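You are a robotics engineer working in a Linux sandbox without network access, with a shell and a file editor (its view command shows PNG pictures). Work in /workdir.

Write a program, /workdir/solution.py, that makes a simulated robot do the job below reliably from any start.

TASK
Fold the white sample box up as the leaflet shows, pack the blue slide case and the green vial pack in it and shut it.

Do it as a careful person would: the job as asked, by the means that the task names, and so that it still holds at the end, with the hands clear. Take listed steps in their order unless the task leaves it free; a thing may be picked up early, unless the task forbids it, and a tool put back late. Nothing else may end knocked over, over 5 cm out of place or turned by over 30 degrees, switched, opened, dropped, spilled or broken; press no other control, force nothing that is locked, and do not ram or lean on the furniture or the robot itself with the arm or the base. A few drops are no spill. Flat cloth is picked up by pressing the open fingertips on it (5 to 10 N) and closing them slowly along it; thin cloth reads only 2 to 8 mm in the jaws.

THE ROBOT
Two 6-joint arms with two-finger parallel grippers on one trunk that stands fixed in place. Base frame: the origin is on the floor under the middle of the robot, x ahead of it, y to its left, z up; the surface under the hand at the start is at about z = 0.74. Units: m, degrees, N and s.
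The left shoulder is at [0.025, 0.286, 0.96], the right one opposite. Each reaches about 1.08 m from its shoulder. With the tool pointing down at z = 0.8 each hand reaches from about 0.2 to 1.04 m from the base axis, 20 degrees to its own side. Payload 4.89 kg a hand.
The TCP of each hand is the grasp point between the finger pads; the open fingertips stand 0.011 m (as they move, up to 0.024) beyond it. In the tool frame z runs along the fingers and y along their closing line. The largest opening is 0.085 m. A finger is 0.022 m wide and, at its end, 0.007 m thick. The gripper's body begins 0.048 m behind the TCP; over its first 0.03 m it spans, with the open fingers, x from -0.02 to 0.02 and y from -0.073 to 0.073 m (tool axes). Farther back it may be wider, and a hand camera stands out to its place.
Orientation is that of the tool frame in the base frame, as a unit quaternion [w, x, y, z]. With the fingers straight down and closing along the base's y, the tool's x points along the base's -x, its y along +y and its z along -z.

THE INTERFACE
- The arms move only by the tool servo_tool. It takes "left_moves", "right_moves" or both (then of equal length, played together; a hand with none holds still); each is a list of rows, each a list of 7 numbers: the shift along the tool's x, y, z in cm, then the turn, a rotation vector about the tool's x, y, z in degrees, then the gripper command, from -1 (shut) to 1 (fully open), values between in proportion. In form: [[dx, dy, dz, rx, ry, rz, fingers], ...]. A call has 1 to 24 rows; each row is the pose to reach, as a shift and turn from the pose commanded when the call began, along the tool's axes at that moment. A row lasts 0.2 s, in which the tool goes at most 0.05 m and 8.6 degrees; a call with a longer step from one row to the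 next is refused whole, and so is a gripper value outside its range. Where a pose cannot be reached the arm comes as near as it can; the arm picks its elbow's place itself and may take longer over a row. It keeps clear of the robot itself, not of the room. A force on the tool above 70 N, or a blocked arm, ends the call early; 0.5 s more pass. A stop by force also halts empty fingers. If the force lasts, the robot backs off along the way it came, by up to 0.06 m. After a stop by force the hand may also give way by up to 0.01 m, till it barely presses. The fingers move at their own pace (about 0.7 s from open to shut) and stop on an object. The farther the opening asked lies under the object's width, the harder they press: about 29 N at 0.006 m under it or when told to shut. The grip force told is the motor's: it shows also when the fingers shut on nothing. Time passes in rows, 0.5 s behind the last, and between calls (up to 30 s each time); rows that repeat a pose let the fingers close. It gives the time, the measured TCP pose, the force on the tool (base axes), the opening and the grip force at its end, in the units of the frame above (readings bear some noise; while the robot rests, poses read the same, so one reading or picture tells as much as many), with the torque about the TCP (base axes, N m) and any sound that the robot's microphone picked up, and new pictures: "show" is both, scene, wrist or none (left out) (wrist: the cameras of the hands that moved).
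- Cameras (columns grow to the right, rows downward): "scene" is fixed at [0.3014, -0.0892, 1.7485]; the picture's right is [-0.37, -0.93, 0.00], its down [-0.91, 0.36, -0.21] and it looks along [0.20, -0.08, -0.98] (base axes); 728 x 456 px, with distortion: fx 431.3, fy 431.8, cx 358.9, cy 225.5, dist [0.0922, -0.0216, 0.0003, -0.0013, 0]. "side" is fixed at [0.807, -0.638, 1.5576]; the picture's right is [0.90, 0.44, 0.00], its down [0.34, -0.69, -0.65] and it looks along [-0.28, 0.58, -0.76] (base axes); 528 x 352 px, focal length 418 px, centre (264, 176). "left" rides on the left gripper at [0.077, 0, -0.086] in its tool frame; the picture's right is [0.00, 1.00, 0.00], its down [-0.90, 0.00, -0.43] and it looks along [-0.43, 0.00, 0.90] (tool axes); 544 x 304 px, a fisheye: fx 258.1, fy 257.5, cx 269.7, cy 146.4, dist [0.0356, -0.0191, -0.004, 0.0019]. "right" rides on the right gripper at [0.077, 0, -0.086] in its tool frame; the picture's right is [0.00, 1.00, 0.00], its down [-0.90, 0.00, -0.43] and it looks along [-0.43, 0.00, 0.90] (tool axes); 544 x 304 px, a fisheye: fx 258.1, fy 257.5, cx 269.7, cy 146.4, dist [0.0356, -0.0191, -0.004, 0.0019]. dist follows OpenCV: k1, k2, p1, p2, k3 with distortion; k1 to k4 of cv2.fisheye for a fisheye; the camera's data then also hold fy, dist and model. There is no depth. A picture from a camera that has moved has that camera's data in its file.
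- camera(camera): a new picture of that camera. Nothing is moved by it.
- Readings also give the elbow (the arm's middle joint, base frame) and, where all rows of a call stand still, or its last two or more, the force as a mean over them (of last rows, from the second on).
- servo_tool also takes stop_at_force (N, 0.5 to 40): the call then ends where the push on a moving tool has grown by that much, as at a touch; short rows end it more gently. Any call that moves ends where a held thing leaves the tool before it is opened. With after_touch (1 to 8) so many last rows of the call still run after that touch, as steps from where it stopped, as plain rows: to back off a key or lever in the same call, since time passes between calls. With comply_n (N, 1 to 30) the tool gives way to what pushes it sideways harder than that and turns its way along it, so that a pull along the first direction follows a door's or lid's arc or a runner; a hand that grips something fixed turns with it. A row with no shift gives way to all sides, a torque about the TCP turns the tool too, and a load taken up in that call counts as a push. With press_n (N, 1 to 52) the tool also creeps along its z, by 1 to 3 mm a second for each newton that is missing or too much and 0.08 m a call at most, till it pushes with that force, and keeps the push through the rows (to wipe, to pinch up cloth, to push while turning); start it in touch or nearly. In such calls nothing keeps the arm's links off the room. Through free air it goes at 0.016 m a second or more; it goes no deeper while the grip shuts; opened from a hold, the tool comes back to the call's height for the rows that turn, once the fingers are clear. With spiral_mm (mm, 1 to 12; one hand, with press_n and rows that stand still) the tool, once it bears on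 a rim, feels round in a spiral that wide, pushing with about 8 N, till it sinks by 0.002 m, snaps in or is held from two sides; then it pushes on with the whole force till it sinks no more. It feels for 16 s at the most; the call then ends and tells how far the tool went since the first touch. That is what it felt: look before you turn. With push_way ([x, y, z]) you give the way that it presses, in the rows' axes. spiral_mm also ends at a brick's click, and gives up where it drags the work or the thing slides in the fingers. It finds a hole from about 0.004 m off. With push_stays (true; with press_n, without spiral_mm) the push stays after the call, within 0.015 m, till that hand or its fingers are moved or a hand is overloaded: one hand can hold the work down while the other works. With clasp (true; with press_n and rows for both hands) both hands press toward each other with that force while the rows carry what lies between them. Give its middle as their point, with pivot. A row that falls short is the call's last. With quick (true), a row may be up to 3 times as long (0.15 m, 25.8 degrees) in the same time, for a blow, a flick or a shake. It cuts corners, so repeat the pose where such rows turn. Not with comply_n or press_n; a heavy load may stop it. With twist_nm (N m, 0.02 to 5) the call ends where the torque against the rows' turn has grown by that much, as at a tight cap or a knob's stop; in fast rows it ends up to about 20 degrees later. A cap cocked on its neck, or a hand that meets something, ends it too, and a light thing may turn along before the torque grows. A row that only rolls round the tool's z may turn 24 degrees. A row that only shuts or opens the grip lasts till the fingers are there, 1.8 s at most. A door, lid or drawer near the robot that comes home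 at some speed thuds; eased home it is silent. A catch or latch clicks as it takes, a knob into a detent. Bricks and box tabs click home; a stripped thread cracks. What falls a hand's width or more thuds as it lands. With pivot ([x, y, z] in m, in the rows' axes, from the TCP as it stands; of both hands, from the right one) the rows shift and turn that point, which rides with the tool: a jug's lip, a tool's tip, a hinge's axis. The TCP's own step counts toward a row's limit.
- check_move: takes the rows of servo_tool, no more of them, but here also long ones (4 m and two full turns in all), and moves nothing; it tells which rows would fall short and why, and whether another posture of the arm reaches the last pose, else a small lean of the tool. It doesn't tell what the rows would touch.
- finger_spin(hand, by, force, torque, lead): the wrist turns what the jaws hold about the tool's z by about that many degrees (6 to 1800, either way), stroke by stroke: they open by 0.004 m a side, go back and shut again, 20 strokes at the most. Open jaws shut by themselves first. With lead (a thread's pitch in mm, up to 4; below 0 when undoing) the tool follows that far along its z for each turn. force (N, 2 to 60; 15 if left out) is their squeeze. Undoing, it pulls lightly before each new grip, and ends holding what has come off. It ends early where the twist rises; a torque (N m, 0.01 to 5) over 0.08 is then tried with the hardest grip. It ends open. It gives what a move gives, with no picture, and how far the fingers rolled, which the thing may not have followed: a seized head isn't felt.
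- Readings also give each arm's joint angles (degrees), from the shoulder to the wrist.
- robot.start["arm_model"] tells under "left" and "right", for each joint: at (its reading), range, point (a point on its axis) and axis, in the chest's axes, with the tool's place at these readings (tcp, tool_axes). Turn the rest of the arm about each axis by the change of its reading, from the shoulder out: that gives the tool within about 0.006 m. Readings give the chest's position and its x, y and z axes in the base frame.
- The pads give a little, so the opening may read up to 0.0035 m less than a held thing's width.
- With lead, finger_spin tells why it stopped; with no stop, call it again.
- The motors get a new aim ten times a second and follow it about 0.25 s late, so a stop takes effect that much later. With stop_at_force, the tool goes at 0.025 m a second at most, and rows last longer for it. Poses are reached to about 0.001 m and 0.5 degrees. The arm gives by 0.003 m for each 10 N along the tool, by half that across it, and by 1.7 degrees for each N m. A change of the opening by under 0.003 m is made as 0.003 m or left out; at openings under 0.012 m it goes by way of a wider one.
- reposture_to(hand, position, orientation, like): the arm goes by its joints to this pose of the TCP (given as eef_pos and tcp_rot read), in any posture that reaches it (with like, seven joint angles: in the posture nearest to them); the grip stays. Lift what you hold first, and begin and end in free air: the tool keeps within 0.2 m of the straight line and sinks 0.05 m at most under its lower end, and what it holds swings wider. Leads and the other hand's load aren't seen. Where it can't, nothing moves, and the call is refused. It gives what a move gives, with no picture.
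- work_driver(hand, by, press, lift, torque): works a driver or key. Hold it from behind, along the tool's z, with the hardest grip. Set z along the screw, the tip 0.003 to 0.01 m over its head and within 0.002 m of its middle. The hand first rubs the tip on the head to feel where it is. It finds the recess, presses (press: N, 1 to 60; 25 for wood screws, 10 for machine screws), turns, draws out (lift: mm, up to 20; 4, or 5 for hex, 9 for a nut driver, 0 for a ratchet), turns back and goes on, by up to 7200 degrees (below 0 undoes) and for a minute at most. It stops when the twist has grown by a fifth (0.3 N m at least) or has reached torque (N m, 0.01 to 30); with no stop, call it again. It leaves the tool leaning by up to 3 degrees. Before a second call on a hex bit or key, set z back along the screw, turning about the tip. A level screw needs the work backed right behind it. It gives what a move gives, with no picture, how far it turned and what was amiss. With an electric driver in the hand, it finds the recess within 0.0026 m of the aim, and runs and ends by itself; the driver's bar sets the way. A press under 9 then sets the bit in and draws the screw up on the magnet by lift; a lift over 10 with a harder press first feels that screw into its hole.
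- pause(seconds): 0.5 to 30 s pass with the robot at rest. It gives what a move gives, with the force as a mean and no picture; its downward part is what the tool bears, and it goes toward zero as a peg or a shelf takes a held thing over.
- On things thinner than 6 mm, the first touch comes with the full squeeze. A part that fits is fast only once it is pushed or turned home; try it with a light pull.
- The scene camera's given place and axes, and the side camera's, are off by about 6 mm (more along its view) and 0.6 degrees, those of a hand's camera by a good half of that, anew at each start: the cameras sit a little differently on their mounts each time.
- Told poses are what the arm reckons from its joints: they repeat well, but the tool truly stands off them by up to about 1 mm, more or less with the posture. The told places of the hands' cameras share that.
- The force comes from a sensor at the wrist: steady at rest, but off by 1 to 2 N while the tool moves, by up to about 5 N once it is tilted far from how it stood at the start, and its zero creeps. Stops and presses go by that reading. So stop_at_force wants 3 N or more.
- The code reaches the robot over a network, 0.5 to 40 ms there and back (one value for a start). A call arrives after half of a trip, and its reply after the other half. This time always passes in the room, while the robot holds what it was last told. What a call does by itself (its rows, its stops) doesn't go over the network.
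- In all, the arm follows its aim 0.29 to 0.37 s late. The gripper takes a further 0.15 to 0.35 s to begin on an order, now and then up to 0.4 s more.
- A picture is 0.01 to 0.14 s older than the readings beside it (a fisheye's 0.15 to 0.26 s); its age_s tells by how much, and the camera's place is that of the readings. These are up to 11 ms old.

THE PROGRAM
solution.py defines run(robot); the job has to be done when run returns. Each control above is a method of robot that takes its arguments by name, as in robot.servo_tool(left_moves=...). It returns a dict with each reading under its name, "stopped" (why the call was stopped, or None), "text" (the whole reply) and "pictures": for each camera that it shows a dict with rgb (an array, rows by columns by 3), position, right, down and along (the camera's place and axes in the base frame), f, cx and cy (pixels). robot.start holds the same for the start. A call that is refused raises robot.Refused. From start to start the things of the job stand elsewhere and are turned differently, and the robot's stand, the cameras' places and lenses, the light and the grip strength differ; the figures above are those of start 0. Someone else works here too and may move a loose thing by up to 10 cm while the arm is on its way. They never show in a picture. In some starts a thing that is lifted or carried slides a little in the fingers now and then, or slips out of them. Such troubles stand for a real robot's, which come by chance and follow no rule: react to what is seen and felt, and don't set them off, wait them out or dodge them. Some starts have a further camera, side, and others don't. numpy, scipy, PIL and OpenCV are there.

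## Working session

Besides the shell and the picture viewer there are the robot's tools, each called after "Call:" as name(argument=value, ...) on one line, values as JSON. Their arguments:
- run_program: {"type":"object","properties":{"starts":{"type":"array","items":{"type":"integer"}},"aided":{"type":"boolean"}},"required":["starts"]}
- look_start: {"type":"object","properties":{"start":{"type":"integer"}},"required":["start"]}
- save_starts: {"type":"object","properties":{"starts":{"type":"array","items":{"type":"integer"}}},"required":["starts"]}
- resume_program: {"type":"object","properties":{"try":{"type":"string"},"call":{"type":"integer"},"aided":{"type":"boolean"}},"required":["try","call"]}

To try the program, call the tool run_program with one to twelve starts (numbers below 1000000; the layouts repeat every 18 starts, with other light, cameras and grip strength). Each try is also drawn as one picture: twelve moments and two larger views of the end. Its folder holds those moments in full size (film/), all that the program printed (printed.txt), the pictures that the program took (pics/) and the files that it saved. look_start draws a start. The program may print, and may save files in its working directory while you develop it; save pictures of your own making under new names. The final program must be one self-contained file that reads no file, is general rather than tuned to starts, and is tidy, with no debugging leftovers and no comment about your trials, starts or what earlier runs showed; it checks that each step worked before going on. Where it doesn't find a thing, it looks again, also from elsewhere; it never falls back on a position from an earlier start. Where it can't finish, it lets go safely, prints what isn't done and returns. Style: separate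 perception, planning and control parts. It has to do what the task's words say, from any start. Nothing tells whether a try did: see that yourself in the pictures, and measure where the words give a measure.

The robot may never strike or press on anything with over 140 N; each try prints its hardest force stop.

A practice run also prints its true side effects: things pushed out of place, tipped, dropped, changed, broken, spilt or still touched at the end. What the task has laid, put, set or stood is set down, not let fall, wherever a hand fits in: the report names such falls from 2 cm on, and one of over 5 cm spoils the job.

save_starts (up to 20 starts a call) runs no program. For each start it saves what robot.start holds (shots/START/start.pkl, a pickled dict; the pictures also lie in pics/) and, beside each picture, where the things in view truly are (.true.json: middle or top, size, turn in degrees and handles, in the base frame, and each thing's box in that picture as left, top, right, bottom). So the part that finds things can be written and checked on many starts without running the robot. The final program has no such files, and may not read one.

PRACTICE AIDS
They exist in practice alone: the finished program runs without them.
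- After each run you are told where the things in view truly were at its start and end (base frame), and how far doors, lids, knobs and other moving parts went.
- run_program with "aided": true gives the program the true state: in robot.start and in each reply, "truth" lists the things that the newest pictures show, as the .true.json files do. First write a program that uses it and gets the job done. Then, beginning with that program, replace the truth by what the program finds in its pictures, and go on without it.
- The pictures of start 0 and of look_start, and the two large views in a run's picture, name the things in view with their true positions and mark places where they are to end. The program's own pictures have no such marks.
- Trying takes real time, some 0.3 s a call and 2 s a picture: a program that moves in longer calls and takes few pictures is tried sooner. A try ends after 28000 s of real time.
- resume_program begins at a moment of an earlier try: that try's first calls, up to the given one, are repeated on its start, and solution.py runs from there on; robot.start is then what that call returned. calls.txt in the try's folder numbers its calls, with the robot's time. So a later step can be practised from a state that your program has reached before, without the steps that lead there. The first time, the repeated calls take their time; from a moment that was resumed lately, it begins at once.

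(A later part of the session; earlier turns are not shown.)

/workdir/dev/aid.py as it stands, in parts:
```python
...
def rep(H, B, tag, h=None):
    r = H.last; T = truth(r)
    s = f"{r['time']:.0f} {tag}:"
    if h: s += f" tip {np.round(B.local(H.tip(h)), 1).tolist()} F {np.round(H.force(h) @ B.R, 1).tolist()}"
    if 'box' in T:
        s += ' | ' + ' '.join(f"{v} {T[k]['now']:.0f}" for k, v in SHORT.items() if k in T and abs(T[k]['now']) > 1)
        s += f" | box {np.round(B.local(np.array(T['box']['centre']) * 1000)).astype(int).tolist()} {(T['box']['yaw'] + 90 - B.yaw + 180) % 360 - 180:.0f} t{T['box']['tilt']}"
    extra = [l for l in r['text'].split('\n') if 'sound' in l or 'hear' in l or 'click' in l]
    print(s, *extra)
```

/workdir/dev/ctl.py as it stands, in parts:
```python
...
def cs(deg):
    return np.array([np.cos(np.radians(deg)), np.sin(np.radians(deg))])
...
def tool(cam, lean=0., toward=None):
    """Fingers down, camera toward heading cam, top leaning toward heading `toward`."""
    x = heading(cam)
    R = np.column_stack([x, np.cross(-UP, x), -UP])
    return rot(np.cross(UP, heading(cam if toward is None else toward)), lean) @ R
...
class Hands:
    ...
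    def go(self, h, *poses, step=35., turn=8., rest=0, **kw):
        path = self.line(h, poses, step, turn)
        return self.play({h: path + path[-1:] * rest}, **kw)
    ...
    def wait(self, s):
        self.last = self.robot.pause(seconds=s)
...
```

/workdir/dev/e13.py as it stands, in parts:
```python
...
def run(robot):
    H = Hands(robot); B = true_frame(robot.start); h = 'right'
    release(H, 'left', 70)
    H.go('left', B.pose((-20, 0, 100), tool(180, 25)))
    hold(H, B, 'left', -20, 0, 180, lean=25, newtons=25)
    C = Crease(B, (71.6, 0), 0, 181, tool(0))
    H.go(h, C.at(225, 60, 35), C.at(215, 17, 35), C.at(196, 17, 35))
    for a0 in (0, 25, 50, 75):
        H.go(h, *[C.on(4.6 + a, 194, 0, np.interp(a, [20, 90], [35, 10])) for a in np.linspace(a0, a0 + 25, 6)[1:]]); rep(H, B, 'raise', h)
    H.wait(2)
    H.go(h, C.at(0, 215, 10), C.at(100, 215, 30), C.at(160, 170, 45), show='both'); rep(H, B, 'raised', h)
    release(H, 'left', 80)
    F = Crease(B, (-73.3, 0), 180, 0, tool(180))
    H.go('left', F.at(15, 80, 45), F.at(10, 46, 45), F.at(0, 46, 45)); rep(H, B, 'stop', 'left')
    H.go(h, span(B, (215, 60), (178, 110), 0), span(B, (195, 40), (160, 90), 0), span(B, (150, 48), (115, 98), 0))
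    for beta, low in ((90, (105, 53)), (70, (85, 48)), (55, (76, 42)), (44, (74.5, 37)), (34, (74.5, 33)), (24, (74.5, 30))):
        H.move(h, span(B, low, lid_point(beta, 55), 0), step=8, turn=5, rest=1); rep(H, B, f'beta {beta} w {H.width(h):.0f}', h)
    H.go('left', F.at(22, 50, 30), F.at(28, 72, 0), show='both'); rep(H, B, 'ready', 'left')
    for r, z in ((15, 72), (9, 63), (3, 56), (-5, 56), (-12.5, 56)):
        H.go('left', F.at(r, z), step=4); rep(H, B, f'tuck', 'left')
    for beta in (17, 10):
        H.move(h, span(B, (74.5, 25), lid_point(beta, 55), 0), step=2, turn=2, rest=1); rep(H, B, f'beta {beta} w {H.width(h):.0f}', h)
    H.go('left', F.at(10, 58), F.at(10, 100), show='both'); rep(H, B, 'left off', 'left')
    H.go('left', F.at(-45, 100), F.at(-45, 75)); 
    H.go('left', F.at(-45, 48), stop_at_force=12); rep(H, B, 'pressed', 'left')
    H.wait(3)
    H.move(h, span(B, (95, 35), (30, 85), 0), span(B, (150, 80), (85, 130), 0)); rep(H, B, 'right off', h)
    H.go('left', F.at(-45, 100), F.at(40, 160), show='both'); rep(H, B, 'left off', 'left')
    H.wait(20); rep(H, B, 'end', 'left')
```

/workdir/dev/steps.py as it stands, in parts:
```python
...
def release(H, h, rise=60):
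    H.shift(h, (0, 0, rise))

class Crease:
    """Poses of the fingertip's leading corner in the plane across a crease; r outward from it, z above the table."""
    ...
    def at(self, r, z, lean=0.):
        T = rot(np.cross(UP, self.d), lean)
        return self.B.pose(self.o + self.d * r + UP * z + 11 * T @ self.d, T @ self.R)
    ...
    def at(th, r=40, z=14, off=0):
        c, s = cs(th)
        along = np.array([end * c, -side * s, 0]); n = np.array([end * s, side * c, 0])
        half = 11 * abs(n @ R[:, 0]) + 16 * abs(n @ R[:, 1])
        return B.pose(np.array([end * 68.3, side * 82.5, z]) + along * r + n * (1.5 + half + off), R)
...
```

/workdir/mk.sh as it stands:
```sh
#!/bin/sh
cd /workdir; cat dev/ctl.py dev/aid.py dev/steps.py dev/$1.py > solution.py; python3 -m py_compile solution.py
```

```bash
cd /workdir && cat runs/024_start3/printed.txt | sed 's/Ls [0-9]* Rs [0-9]* //; s/fw [0-9]* wt [0-9]* iw [0-9]* //' | cut -c1-150 | head -14
```

```text
!! left 19.2 
301 raise: tip [251.1, 0.7, 90.5] F [1.4, 0.3, 0.2] | Lfe 90 Rfe 90 Lbe 83 Rbe 79 bw 14 lid 13 flap 54 | box [0, -1, 1] 0 t0
303 raise: tip [195.8, 0.4, 155.4] F [1.6, 0.2, 0.9] | Lfe 90 Rfe 90 Lbe 83 Rbe 80 bw 25 lid 26 flap 61 | box [0, -1, 1] 0 t0
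305 raise: tip [118.9, 0.3, 189.4] F [-0.2, -0.2, 0.5] | Lfe 90 Rfe 90 Lbe 83 Rbe 79 bw 5 Lw 89 Rw 87 | box [0, -1, 1] 0 t0
306 raise: tip [34.9, -0.3, 187.7] F [0.2, 0.2, 0.3] | Lfe 90 Rfe 90 Lbe 83 Rbe 79 bw 5 lid 6 Lw 89 | box [0, -1, 1] 0 t0
311 raised: tip [239.6, -0.4, 162.2] F [0.9, 0.8, 0.8] | Rfe 90 Lbe 83 Rbe 79 bw 5 lid 6 Lw 89 flap 50 | box [0, -1, 1] 0 t0
314 stop: tip [-80.4, 0.2, 38.2] F [-0.3, 0.8, 1.5] | Rfe 90 Lbe 83 Rbe 79 lid 6 Lw 89 Rw 87 flap 50 | box [1, -1, 2] 0 t0
320 beta 90 w 63: tip [88.9, 0.8, 78.6] F [1.0, 1.3, 0.8] | Rfe 90 Lbe 83 Rbe 79 bw 4 lid 5 Lw 89 Rw 87 | box [1, -1, 1] 0 t0
321 beta 70 w 63: tip [69.6, 0.7, 74.8] F [1.0, 1.0, 0.8] | Rfe 90 Lbe 83 Rbe 79 bw 4 lid 5 Lw 89 Rw 87 | box [1, -1, 1] 0 t0
322 beta 55 w 63: tip [59.1, 0.3, 68.5] F [1.1, 0.8, 0.7] | Rfe 90 Lbe 83 Rbe 79 bw 4 lid 5 Lw 89 Rw 87 | box [1, -1, 1] 0 t0
324 beta 44 w 67: tip [54.2, 0.2, 63.0] F [0.9, 0.5, 0.7] | Rfe 90 Lbe 83 Rbe 79 bw 4 lid 5 Lw 89 Rw 87 | box [1, -1, 1] 0 t0
326 beta 34 w 67: tip [51.4, 0.4, 56.8] F [0.9, 0.6, 0.6] | Rfe 90 Lbe 83 Rbe 79 bw 4 lid 5 Lw 89 Rw 87 | box [1, -1, 1] 0 t0
327 beta 24 w 67: tip [48.5, 0.8, 52.1] F [0.8, 0.5, 1.0] | Rfe 90 Lbe 83 Rbe 79 bw 4 lid 5 Lw 89 Rw 87 | box [1, -1, 1] 0 t0
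329 ready: tip [-112.0, 0.4, 71.3] F [0.0, 0.0, 0.0] | Lbe 83 Rbe 79 bw 4 lid 5 Lw 89 Rw 87 flap 49 | box [1, -1, 1] 0 t0
```

```bash
cd /workdir && python3 - <<'EOF'
s=open('dev/aid.py').read()
s=s.replace("if k in T and abs(T[k]['now']) > 1)","if k in T and abs(T[k]['now']) > 1 and v not in HIDE)")
s="\nHIDE = []\n"+s
open('dev/aid.py','w').write(s)
s=open('dev/e13.py').read()
old=s[s.index("    C = Crease(B, (71.6"):s.index("    release(H, 'left', 80)")]
new='''    C = Crease(B, (71.6, 0), 0, 181, tool(0))
    HIDE.extend('Ls Rs Lfe Rfe fw wt iw'.split())
    def chain(bw, lid, r, flap=None):
        p = np.array([0, 1.5]) + 47.9 * cs(bw); a = bw + lid
        if flap is not None: p = p + 133.1 * cs(a); a += flap
        return p + r * cs(a) + 1.5 * cs(a - 90)
    H.go(h, C.at(225, 60, 35), C.at(215, 17, 35), C.at(196, 17, 35))
    H.go(h, *[C.at(*chain(a, a, 19, 50 + 0.3 * a), 35) for a in np.linspace(0, 22, 9)[1:]]); rep(H, B, 'raise', h)
    H.wait(3); rep(H, B, 'raise', h)
    H.go(h, *[C.at(*chain(a, a, 19, 50), 35) for a in (16, 10)], C.at(225, 70, 40), C.at(215, 20, 45)); rep(H, B, 'rest', h)
    H.go(h, C.at(170, 20, 45)); rep(H, B, 'under', h)
    for a in ((16, 16, 110), (25, 25, 110), (35, 28, 100), (50, 28, 75), (70, 28, 60), (92, 25, 55)):
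        p = chain(*a)
        H.go(h, C.at(p[0], p[1] - max(0, 45 - a[0] - a[1]) * 0.4, 45), step=10); rep(H, B, f'raise {a}', h)
    H.wait(3)
    H.go(h, C.at(30, 90, 45), C.at(100, 80, 45), C.at(140, 100, 45), show='both'); rep(H, B, 'raised', h)
'''
open('dev/e13.py','w').write(s.replace(old,new))
EOF
./mk.sh e13
```

```text
(no output)
```

Call:
resume_program(try="023_start3", call=163, aided=true)

```text
start 3: the program ran to its end; ended at 384 s after 41 calls; force stops 0; side effects: none; picture: runs/025_start3/film.png
truly, at the start (base frame, m): white sample box middle [0.56, -0.013, 0.741], turned 177.0 degrees; blue slide case middle [0.461, 0.237, 0.749], turned 159.0 degrees; white sample box inside top [0.56, -0.015, 0.743], turned 177.0 degrees; green vial pack middle [0.355, -0.183, 0.749], turned -153.0 degrees; white sample box left lid wing middle [0.646, -0.206, 0.741], turned to 0.0 degrees (shut 90.0, open 0.0); white sample box inner wall middle [0.567, 0.137, 0.741], turned to 0.0 degrees (shut 90.0, open 0.0); white sample box lid middle [0.551, -0.199, 0.741], turned to 0.0 degrees (shut 90.0, open 0.0); white sample box lid flap middle [0.547, -0.285, 0.741], turned to 0.0 degrees (shut 90.0, open 0.0); white sample box wall top middle [0.566, 0.11, 0.741], turned to -0.0 degrees (shut 90.0, open 0.0); white sample box left back ear middle [0.66, -0.113, 0.741], turned to 0.0 degrees (shut 90.0, open 0.0); white sample box back wall middle [0.555, -0.109, 0.741], turned to -0.0 degrees (shut 90.0, open 0.0); white sample box front wall middle [0.564, 0.083, 0.741], turned to -0.0 degrees (shut 90.0, open 0.0); white sample box right lid wing middle [0.456, -0.197, 0.741], turned to 0.0 degrees (shut 90.0, open 0.0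); white sample box left front ear middle [0.67, 0.079, 0.741], turned to -0.0 degrees (shut 90.0, open 0.0); white sample box right front ear middle [0.459, 0.089, 0.741], turned to -0.0 degrees (shut 90.0, open 0.0); white sample box left side middle [0.665, -0.018, 0.741], turned to -0.0 degrees (shut 90.0, open 0.0)
truly, at the end (base frame, m): white sample box middle [0.569, 0.019, 0.741], turned 177.0 degrees; blue slide case middle [0.461, 0.237, 0.749], turned 159.0 degrees; white sample box inside top [0.569, 0.017, 0.743], turned 177.0 degrees; green vial pack middle [0.355, -0.183, 0.749], turned -153.0 degrees; white sample box lid middle [0.565, -0.061, 0.832], turned to 76.6 degrees (shut 90.0, open 0.0); white sample box back wall middle [0.565, -0.071, 0.757], turned to 39.3 degrees (shut 90.0, open 0.0); white sample box lid flap middle [0.568, -0.013, 0.896], turned to 49.8 degrees (shut 90.0, open 0.0); white sample box right lid wing middle [0.489, -0.04, 0.827], turned to 87.1 degrees (shut 90.0, open 0.0); white sample box left lid wing middle [0.643, -0.047, 0.827], turned to 89.4 degrees (shut 90.0, open 0.0); white sample box wall top middle [0.573, 0.087, 0.791], turned to 72.1 degrees (shut 90.0, open 0.0); white sample box right back ear middle [0.51, -0.04, 0.766], turned to 103.7 degrees (shut 90.0, open 0.0); white sample box left back ear middle [0.622, -0.046, 0.766], turned to 103.6 degrees (shut 90.0, open 0.0); white sample box inner wall middle [0.572, 0.083, 0.768], turned to 106.7 degrees (shut 90.0, open 0.0); white sample box front wall middle [0.573, 0.09, 0.766], turned to 89.7 degrees (shut 90.0, open 0.0); white sample box left side middle [0.651, 0.015, 0.766], turned to 88.4 degrees (shut 90.0, open 0.0); white sample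 box right side middle [0.487, 0.023, 0.766], turned to 88.4 degrees (shut 90.0, open 0.0)
truly, parts that move: white sample box left lid wing turns from 90 (shut) to 0 (open) degrees: 0 at the start, 0 to 105 on the way, 89.4 at the end; white sample box inner wall turns from 90 (shut) to 0 (open) degrees: 0 at the start, 0 to 106.7 on the way, 106.7 at the end; white sample box lid turns from 90 (shut) to 0 (open) degrees: 0 at the start, 0 to 124.4 on the way, 76.6 at the end; white sample box lid flap turns from 90 (shut) to 0 (open) degrees: 0 at the start, 0 to 67.1 on the way, 49.8 at the end; white sample box wall top turns from 90 (shut) to 0 (open) degrees: -0 at the start, -0 to 72.4 on the way, 72.1 at the end; white sample box left back ear turns from 90 (shut) to 0 (open) degrees: 0 at the start, 0 to 172 on the way, 103.6 at the end; white sample box back wall turns from 90 (shut) to 0 (open) degrees: -0 at the start, -0.2 to 71.8 on the way, 39.3 at the end; white sample box front wall turns from 90 (shut) to 0 (open) degrees: -0 at the start, -0 to 90.6 on the way, 89.7 at the end
2, 0.9, 1.9] | Lbe 98 Rbe 97 bw 36 lid 79 Lw 89 Rw 87 flap 47 | box [0, 0, 2] 1 t1
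335 beta 70 w 67: tip [76.1, 1.8, 78.6] F [20.3, 1.7, 10.8] | Lbe 109 Rbe 108 bw 39 lid 77 Lw 89 Rw 87 flap 47 | box [-7, 1, 1] 1 t0
337 beta 55 w 67: tip [60.1, 1.1, 70.4] F [4.6, 1.2, 3.6] | Lbe 160 Rbe 162 bw 64 lid 71 Lw 99 Rw 98 flap 47 | box [-1, 0, 1] 1 t0
339 beta 44 w 68: tip [55.1, 0.8, 64.5] F [3.3, 0.4, 3.4] | Lbe 168 Rbe 170 bw 68 lid 76 Lw 99 Rw 97 flap 47 | box [-1, 0, 2] 1 t0
341 beta 34 w 72: tip [51.8, 0.8, 58.4] F [3.6, -0.8, 3.4] | Lbe 170 Rbe 172 bw 70 lid 81 Lw 98 Rw 97 flap 47 | box [0, 0, 2] 1 t0
342 beta 24 w 72: tip [49.7, 0.9, 54.0] F [2.0, -0.7, 5.7] | Lbe 172 Rbe 172 bw 72 lid 86 Lw 98 Rw 98 flap 47 | box [0, 0, 1] 1 t0
344 ready: tip [-111.7, -0.4, 72.2] F [0.2, 0.6, 0.0] | Lbe 172 Rbe 172 bw 71 lid 87 Lw 98 Rw 98 flap 47 | box [0, 0, 1] 1 t0
346 tuck: tip [-98.1, -0.0, 71.6] F [-0.2, 0.2, 0.1] | Lbe 172 Rbe 172 bw 71 lid 87 Lw 98 Rw 98 flap 47 | box [-1, 0, 1] 1 t0
347 tuck: tip [-92.3, 0.1, 62.5] F [0.1, 0.5, 0.5] | Lbe 172 Rbe 172 bw 71 lid 87 Lw 98 Rw 98 flap 47 | box [-1, 0, 1] 1 t0
348 tuck: tip [-86.8, -0.7, 55.4] F [-0.2, 0.2, 0.4] | Lbe 172 Rbe 172 bw 71 lid 87 Lw 98 Rw 98 flap 47 | box [-1, 0, 1] 1 t0
349 tuck: tip [-80.0, 0.5, 55.1] F [-3.6, 0.8, 0.2] | Lbe 172 Rbe 172 bw 69 lid 88 Lw 98 Rw 98 flap 56 | box [-2, 0, 1] 1 t0
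350 tuck: tip [-73.1, 0.5, 54.5] F [-4.7, 0.9, 0.2] | Lbe 172 Rbe 172 bw 66 lid 88 Lw 98 Rw 97 flap 67 | box [-2, 0, 1] 1 t0
351 beta 17 w 73: tip [48.6, 1.0, 48.1] F [5.0, 0.7, 5.2] | Lbe 171 Rbe 172 bw 35 lid 114 Lw 97 Rw 97 flap 66 | box [-25, 0, 1] 1 t0
353 beta 10 w 70: tip [46.8, 1.0, 44.7] F [3.5, 0.7, 5.4] | Lbe 172 Rbe 172 bw 24 lid 123 Lw 97 Rw 97 flap 60 | box [-29, -1, 1] 1 t0
354 left off: tip [-94.0, 0.0, 99.5] F [-0.1, 0.4, -0.2] | Lbe 172 Rbe 172 bw 28 lid 122 Lw 98 Rw 98 flap 50 | box [-34, -1, 1] 1 t0
!! left 13.0 stopped in row 3 (right hand): the held thing left the tool; the comma
356 pressed: tip [-39.7, -0.2, 81.4] F [-0.1, 0.2, 0.2] | Lbe 172 Rbe 172 bw 33 lid 124 Lw 100 Rw 100 flap 50 | box [-35, 0, 1] 0 t0
362 right off: tip [118.9, 0.8, 106.7] F [0.6, 0.3, 0.0] | Lbe 172 Rbe 172 bw 37 lid 121 Lw 100 Rw 100 flap 50 | box [-35, 0, 1] 0 t0
364 left off: tip [-124.0, 0.1, 159.8] F [0.3, 0.1, 0.2] | Lbe 104 Rbe 104 bw 39 lid 77 Lw 90 Rw 87 flap 50 | box [-35, 0, 1] 0 t0
384 end: tip [-123.8, 0.0, 159.6] F [0.3, 0.4, 0.0] | Lbe 104 Rbe 104 bw 39 lid 77 Lw 89 Rw 87 flap 50 | box [-35, 0, 1] 0 t0
```

```bash
cd /workdir && cat runs/025_start3/printed.txt | cut -c1-150 | head -17
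```

```text
!! left 19.2 
302 raise: tip [219.7, -0.3, 125.2] F [2.6, 0.9, 0.8] | Lbe 83 Rbe 80 bw 22 lid 21 Lw 89 Rw 87 flap 60 | box [0, -2, 1] 0 t0
305 raise: tip [219.8, -0.1, 125.0] F [2.3, 0.9, 0.8] | Lbe 83 Rbe 80 bw 22 lid 21 Lw 89 Rw 87 flap 60 | box [0, -1, 1] 0 t0
308 rest: tip [294.6, 0.7, 13.0] F [1.0, 0.9, 0.8] | Lbe 83 Rbe 79 bw 6 lid 7 Lw 89 Rw 87 flap 50 | box [0, -1, 1] 0 t0
309 under: tip [250.2, 0.5, 12.9] F [1.2, 0.3, 0.4] | Lbe 83 Rbe 79 bw 6 lid 7 Lw 89 Rw 87 flap 50 | box [0, -1, 1] 0 t0
311 raise (16, 16, 110): tip [220.0, 0.0, 59.2] F [1.8, 0.8, -0.1] | Lbe 83 Rbe 79 bw 17 lid 15 Lw 89 Rw 87 flap 50 | box [0, -1, 1] 0 t0
312 raise (25, 25, 110): tip [195.4, -0.2, 97.6] F [2.3, 0.3, -0.4] | Lbe 83 Rbe 80 bw 25 lid 24 Lw 89 Rw 87 flap 49 | box [0, -1, 1] 0 t0
314 raise (35, 28, 100): tip [166.0, 0.2, 109.9] F [2.2, 0.5, 0.6] | Lbe 83 Rbe 81 bw 26 lid 39 Lw 89 Rw 87 flap 49 | box [0, -1, 1] 0 t0
315 raise (50, 28, 75): tip [127.3, 0.1, 104.2] F [2.2, 1.5, 1.2] | Lbe 83 Rbe 81 bw 26 lid 61 Lw 89 Rw 87 flap 49 | box [0, -1, 1] 0 t0
317 raise (70, 28, 60): tip [90.4, 0.3, 99.7] F [5.0, -1.0, 2.3] | Lbe 90 Rbe 89 bw 28 lid 83 Lw 89 Rw 87 flap 49 | box [0, -1, 1] 0 t0
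318 raise (92, 25, 55): tip [55.8, 1.0, 91.9] F [4.7, 2.2, 2.0] | Lbe 152 Rbe 153 bw 41 lid 89 Lw 105 Rw 104 flap 48 | box [-5, 1, 1] 1 t0
324 raised: tip [219.6, 0.2, 92.6] F [0.8, 0.5, 0.4] | Lbe 89 Rbe 89 bw 18 lid 47 Lw 89 Rw 87 flap 47 | box [-5, 1, 1] 1 t0
326 stop: tip [-80.6, -0.2, 38.0] F [-0.3, 1.0, 1.8] | Lbe 89 Rbe 89 bw 17 lid 46 Lw 89 Rw 87 flap 47 | box [1, -1, 1] 1 t0
333 beta 90 w 62: tip [89.7, 1.0, 80.0] F [4.2, 0.9, 1.9] | Lbe 98 Rbe 97 bw 36 lid 79 Lw 89 Rw 87 flap 47 | box [0, 0, 2] 1 t1
335 beta 70 w 67: tip [76.1, 1.8, 78.6] F [20.3, 1.7, 10.8] | Lbe 109 Rbe 108 bw 39 lid 77 Lw 89 Rw 87 flap 47 | box [-7, 1, 1] 1 t0
337 beta 55 w 67: tip [60.1, 1.1, 70.4] F [4.6, 1.2, 3.6] | Lbe 160 Rbe 162 bw 64 lid 71 Lw 99 Rw 98 flap 47 | box [-1, 0, 1] 1 t0
339 beta 44 w 68: tip [55.1, 0.8, 64.5] F [3.3, 0.4, 3.4] | Lbe 168 Rbe 170 bw 68 lid 76 Lw 99 Rw 97 flap 47 | box [-1, 0, 2] 1 t0
```

```bash
cd /workdir && ls && ls dev && cat mk.sh && cat dev/ctl.py dev/aid.py dev/steps.py
```

```text
__pycache__
dev
mk.sh
pics
runs
shots
solution.py
start0
a.png
aid.py
b.png
base.py
cam.py
ctl.py
e1.py
e10.py
e11.py
e12.py
e13.py
e2.py
e3.py
e4.py
e5.py
e6.py
e7.py
e8.py
e9.py
m0.png
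m1.png
m2.png
r.py
r2.py
steps.py
#!/bin/sh
cd /workdir; cat dev/ctl.py dev/aid.py dev/steps.py dev/$1.py > solution.py; python3 -m py_compile solution.py
import numpy as np, cv2
from scipy.spatial.transform import Rotation as Rot

UP = np.array([0., 0., 1.])
def unit(v):
    v = np.asarray(v, float); return v / np.linalg.norm(v)
def rot(axis, deg):
    return Rot.from_rotvec(unit(axis) * np.radians(deg)).as_matrix()
def cs(deg):
    return np.array([np.cos(np.radians(deg)), np.sin(np.radians(deg))])
def heading(deg):
    return np.array([*cs(deg), 0.])
def tool(cam, lean=0., toward=None):
    """Fingers down, camera toward heading cam, top leaning toward heading `toward`."""
    x = heading(cam)
    R = np.column_stack([x, np.cross(-UP, x), -UP])
    return rot(np.cross(UP, heading(cam if toward is None else toward)), lean) @ R
def tip_reach(opening):
    return 23.7 - 56.9 + np.sqrt(57.15 ** 2 - (opening / 2 - 5.5) ** 2)

class Frame:
    def __init__(self, x, y, yaw, z=740.):
        self.o = np.array([x, y, z], float); self.yaw = yaw; self.R = rot(UP, yaw)
    def world(self, p): return self.o + np.asarray(p, float) @ self.R.T
    def local(self, p): return (np.asarray(p, float) - self.o) @ self.R
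    def pose(self, p, R, opening=0.): return (self.world(p), self.R @ R, opening)

class Hands:
    """Poses are (fingertip point in mm, rotation, opening in mm)."""
    def __init__(self, robot):
        self.robot = robot; self.last = robot.start
        self.aim = {h: self.tcp(h) for h in ('left', 'right')}
        self.opening = {h: (0. if self.width(h) < 2 else min(85., self.width(h))) for h in self.aim}
        self.unsure = {h: False for h in self.aim}
    def tcp(self, h):
        w, x, y, z = self.last[h + '_tcp_rot']
        return np.array(self.last[h + '_eef_pos']) * 1000, Rot.from_quat([x, y, z, w]).as_matrix()
    def tip(self, h):
        p, R = self.tcp(h); return p + R[:, 2] * tip_reach(self.opening[h])
    def now(self, h):
        p, R = self.aim[h]; return (p + R[:, 2] * tip_reach(self.opening[h]), R, self.opening[h])
    def force(self, h): return np.array(self.last.get(h + '_mean force', self.last[h + '_contact_force']))
    def width(self, h): return self.last[h + '_width'] * 1000
    def line(self, h, poses, step=35., turn=8.):
        p0, R0, _ = self.now(h); out = []
        for p, R, w in poses:
            rv = Rot.from_matrix(R0.T @ R).as_rotvec()
            n = max(1, int(np.ceil(max(np.linalg.norm(p - p0) / step, np.degrees(np.linalg.norm(rv)) / turn) - 1e-6)))
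            out += [(p0 + (p - p0) * k / n, R0 @ Rot.from_rotvec(rv * k / n).as_matrix(), w) for k in range(1, n + 1)]
            p0, R0 = p, R
        return out
    def play(self, paths, show=None, **kw):
        n = max(map(len, paths.values()))
        paths = {h: p + [p[-1]] * (n - len(p)) for h, p in paths.items()}
        for i in range(0, n, 24):
            args = dict(kw)
            for h, path in paths.items():
                p0, R0 = self.aim[h]; rows = []
                for p, R, w in path[i:i + 24]:
                    p = p - R[:, 2] * tip_reach(w)
                    rows.append([float(a) for a in (*(R0.T @ (p - p0) / 10), *Rot.from_matrix(R0.T @ R).as_rotvec(degrees=True), np.clip(w / 42.5 - 1, -1, 1))])
                args[h + '_moves'] = rows; self.aim[h] = (p, R); self.opening[h] = w
            if show and i + 24 >= n: args['show'] = show
            self.last = self.robot.servo_tool(**args)
            for h in paths:
                gap = np.linalg.norm(self.tcp(h)[0] - self.aim[h][0])
                free = np.linalg.norm(self.force(h)) < 2.5
                if self.last['stopped'] or 'press_n' in kw or gap > 15:
                    if 'press_n' not in kw and 'stop_at_force' not in kw: print('!!', h, round(gap, 1), (self.last['stopped'] or '')[:70])
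                    self.aim[h] = self.tcp(h); self.unsure[h] = True
                elif free and (self.unsure[h] or gap > 2):
                    self.aim[h] = self.tcp(h); self.unsure[h] = False
            if self.last['stopped']: break
        return self.last
    def move(self, h, *poses, **kw):
        for _ in range(3):
            self.go(h, *poses, **kw)
            if 'held thing' not in (self.last['stopped'] or ''): break
            poses = poses[-1:]
    def go(self, h, *poses, step=35., turn=8., rest=0, **kw):
        path = self.line(h, poses, step, turn)
        return self.play({h: path + path[-1:] * rest}, **kw)
    def both(self, left, right, step=35., turn=8., **kw):
        return self.play({'left': self.line('left', left, step, turn), 'right': self.line('right', right, step, turn)}, **kw)
    def shift(self, h, d, **kw):
        p, R, w = self.now(h); return self.go(h, (p + np.asarray(d, float), R, w), **kw)
    def wait(self, s):
        self.last = self.robot.pause(seconds=s)
    def press(self, h, newtons, stays=True):
        R = self.aim[h][1]
        return self.go(h, self.now(h), rest=4, press_n=newtons, push_stays=stays, push_way=[float(a) for a in R.T @ -UP])

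HIDE = []

SHORT = {'left side': 'Ls', 'right side': 'Rs', 'left front ear': 'Lfe', 'right front ear': 'Rfe', 'left back ear': 'Lbe', 'right back ear': 'Rbe', 'front wall': 'fw', 'wall top': 'wt', 'inner wall': 'iw', 'back wall': 'bw', 'lid': 'lid', 'left lid wing': 'Lw', 'right lid wing': 'Rw', 'lid flap': 'flap'}
def truth(r):
    return {t['name'].replace('white sample box', '').strip() or 'box': t for t in r.get('truth', [])}
def true_frame(r):
    T = truth(r); b = T['box']; c = np.array(b['centre']) * 1000
    ax = {'left side': (-0.0, 81.4), 'right side': (0, -81.4), 'back wall': (71.7, 0), 'front wall': (-71.7, 0)}
    P = [(np.zeros(2), c[:2])] + [(np.array(v), np.array(T[k]['pivot'][:2]) * 1000) for k, v in ax.items() if k in T]
    if 'lid' in T and abs(T.get('back wall', {'now': 0})['now']) < 2 and abs(T['lid']['now']) < 2: P.append((np.array([186.2, 0]), np.array(T['lid']['centre'][:2]) * 1000))
    a = np.array([p[0] for p in P]); w = np.array([p[1] for p in P]); am, wm = a.mean(0), w.mean(0); a = a - am; w = w - wm
    yaw = np.degrees(np.arctan2(np.sum(a[:, 0] * w[:, 1] - a[:, 1] * w[:, 0]), np.sum(a * w))) if len(P) > 2 else b['yaw'] + 90
    o = wm - rot(UP, yaw)[:2, :2] @ am
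    return Frame(o[0], o[1], yaw)
def rep(H, B, tag, h=None):
    r = H.last; T = truth(r)
    s = f"{r['time']:.0f} {tag}:"
    if h: s += f" tip {np.round(B.local(H.tip(h)), 1).tolist()} F {np.round(H.force(h) @ B.R, 1).tolist()}"
    if 'box' in T:
        s += ' | ' + ' '.join(f"{v} {T[k]['now']:.0f}" for k, v in SHORT.items() if k in T and abs(T[k]['now']) > 1 and v not in HIDE)
        s += f" | box {np.round(B.local(np.array(T['box']['centre']) * 1000)).astype(int).tolist()} {(T['box']['yaw'] + 90 - B.yaw + 180) % 360 - 180:.0f} t{T['box']['tilt']}"
    extra = [l for l in r['text'].split('\n') if 'sound' in l or 'hear' in l or 'click' in l]
    print(s, *extra)

VERBOSE = False

def hold(H, B, h, u, v, toward, lean=35, newtons=38, z=3):
    R = tool(toward, lean)
    H.go(h, B.pose((u, v, 70), R), B.pose((u, v, z + 10), R))
    H.press(h, newtons)

def release(H, h, rise=60):
    H.shift(h, (0, 0, rise))

class Crease:
    """Poses of the fingertip's leading corner in the plane across a crease; r outward from it, z above the table."""
    def __init__(self, B, hinge, out, length, R):
        self.B, self.o, self.d, self.length, self.R = B, np.array([*hinge, 0.]), heading(out), length, R
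    def at(self, r, z, lean=0.):
        T = rot(np.cross(UP, self.d), lean)
        return self.B.pose(self.o + self.d * r + UP * z + 11 * T @ self.d, T @ self.R)
    def on(self, angle, radius, drop=0., lean=0.):
        c, s = cs(angle); return self.at(radius * c + 1.5 * s, 1.5 + radius * s - 1.5 * c - drop, lean)
    def push(self, H, h, angle):
        c, s = cs(angle); return H.force(h) @ self.B.R @ (self.d * c + UP * s)
    def reach(self, H, h):
        p = self.B.local(H.tip(h)) - self.o; return p @ self.d - 11, p[2]

def pry(H, h, C, angles=(3, 8, 15, 24, 33, 42), want=14., follow=0.):
    B = C.B
    H.go(h, C.at(C.length + 7, 70), C.at(C.length + 7, 5))
    H.go(h, C.at(C.length + 7, -4), step=2, stop_at_force=3)
    z0 = C.reach(H, h)[1] - 0.3
    r = C.length + 1
    for _ in range(9):
        H.go(h, C.at(r, z0), step=3, rest=1)
        f = C.push(H, h, 0)
        if f > want - 2: break
        r -= np.clip((want - f) * 0.33, 0.7, 3.5)
    edge = C.reach(H, h)[0]
    rep(H, B, f'edge {edge:.1f} r {r:.1f} z0 {z0:.1f}', h)
    C.o = C.o + C.d * (edge - C.length); r += C.length - edge
    last = 0; log = []
    for a in angles:
        H.go(h, *[C.on(b, r, -z0, -follow * max(0, b - 7)) for b in ((a + last) / 2, a)]); last = a
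        f = C.push(H, h, a); log.append(round(float(f), 1))
        if VERBOSE: rep(H, B, f'  a {a} r {r:.1f}', h)
        if f < 2: break
        r -= np.clip((want - f) * 0.3, -2, 2.5)
    rep(H, B, f'pried {log}', h)
    return f >= 2

def fold_panel(H, h, C, top, hold_s=5):
    L = C.length; push_r = L - 11
    pry(H, h, C, angles=(3, 10, 19, 29, 40), want=13)
    H.go(h, C.on(36, L + 2), C.at(L + 6, 0.6 * L), C.at(L + 6, 2.5)); rep(H, C.B, 'rest', h)
    path = [C.on(a, L - 2, np.interp(a, [14, 35, 90], [0.19 * L, 9, 9])) for a in np.arange(14, 90, 8.)]
    back = [C.on(a, push_r) for a in np.linspace(90, top, int((top - 90) / 8) + 2)]
    H.go(h, *path, *back, rest=1)
    H.wait(hold_s); rep(H, C.B, 'folded', h)
    H.go(h, *back[::-1], C.at(0.7 * L, push_r), C.at(0.7 * L, 70)); rep(H, C.B, 'let go', h)

def fold_ear(H, B, h, end, side, R, top=150, hold_s=4):
    """end: -1 front, +1 back; side: +1 left, -1 right."""
    def at(th, r=40, z=14, off=0):
        c, s = cs(th)
        along = np.array([end * c, -side * s, 0]); n = np.array([end * s, side * c, 0])
        half = 11 * abs(n @ R[:, 0]) + 16 * abs(n @ R[:, 1])
        return B.pose(np.array([end * 68.3, side * 82.5, z]) + along * r + n * (1.5 + half + off), R)
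    H.go(h, at(0, z=70, off=14), at(0, off=14))
    arc = [at(t) for t in np.linspace(0, top, 15)]
    H.go(h, *arc)
    H.wait(hold_s); rep(H, B, 'ear held', h)
    H.go(h, *arc[::-1][:9], at(60, z=70)); rep(H, B, 'ear free', h)

def span(B, outer, inner, v):
    """Pose with the two fingertips' inner edges at these (u, z) points."""
    o, i = np.array(outer, float), np.array(inner, float); m = (o + i) / 2; d = i - o
    return B.pose((m[0], v, m[1]), tool(-90, np.degrees(np.arctan2(d[1], abs(d[0]))), 180 if d[0] > 0 else 0), np.linalg.norm(d))
```

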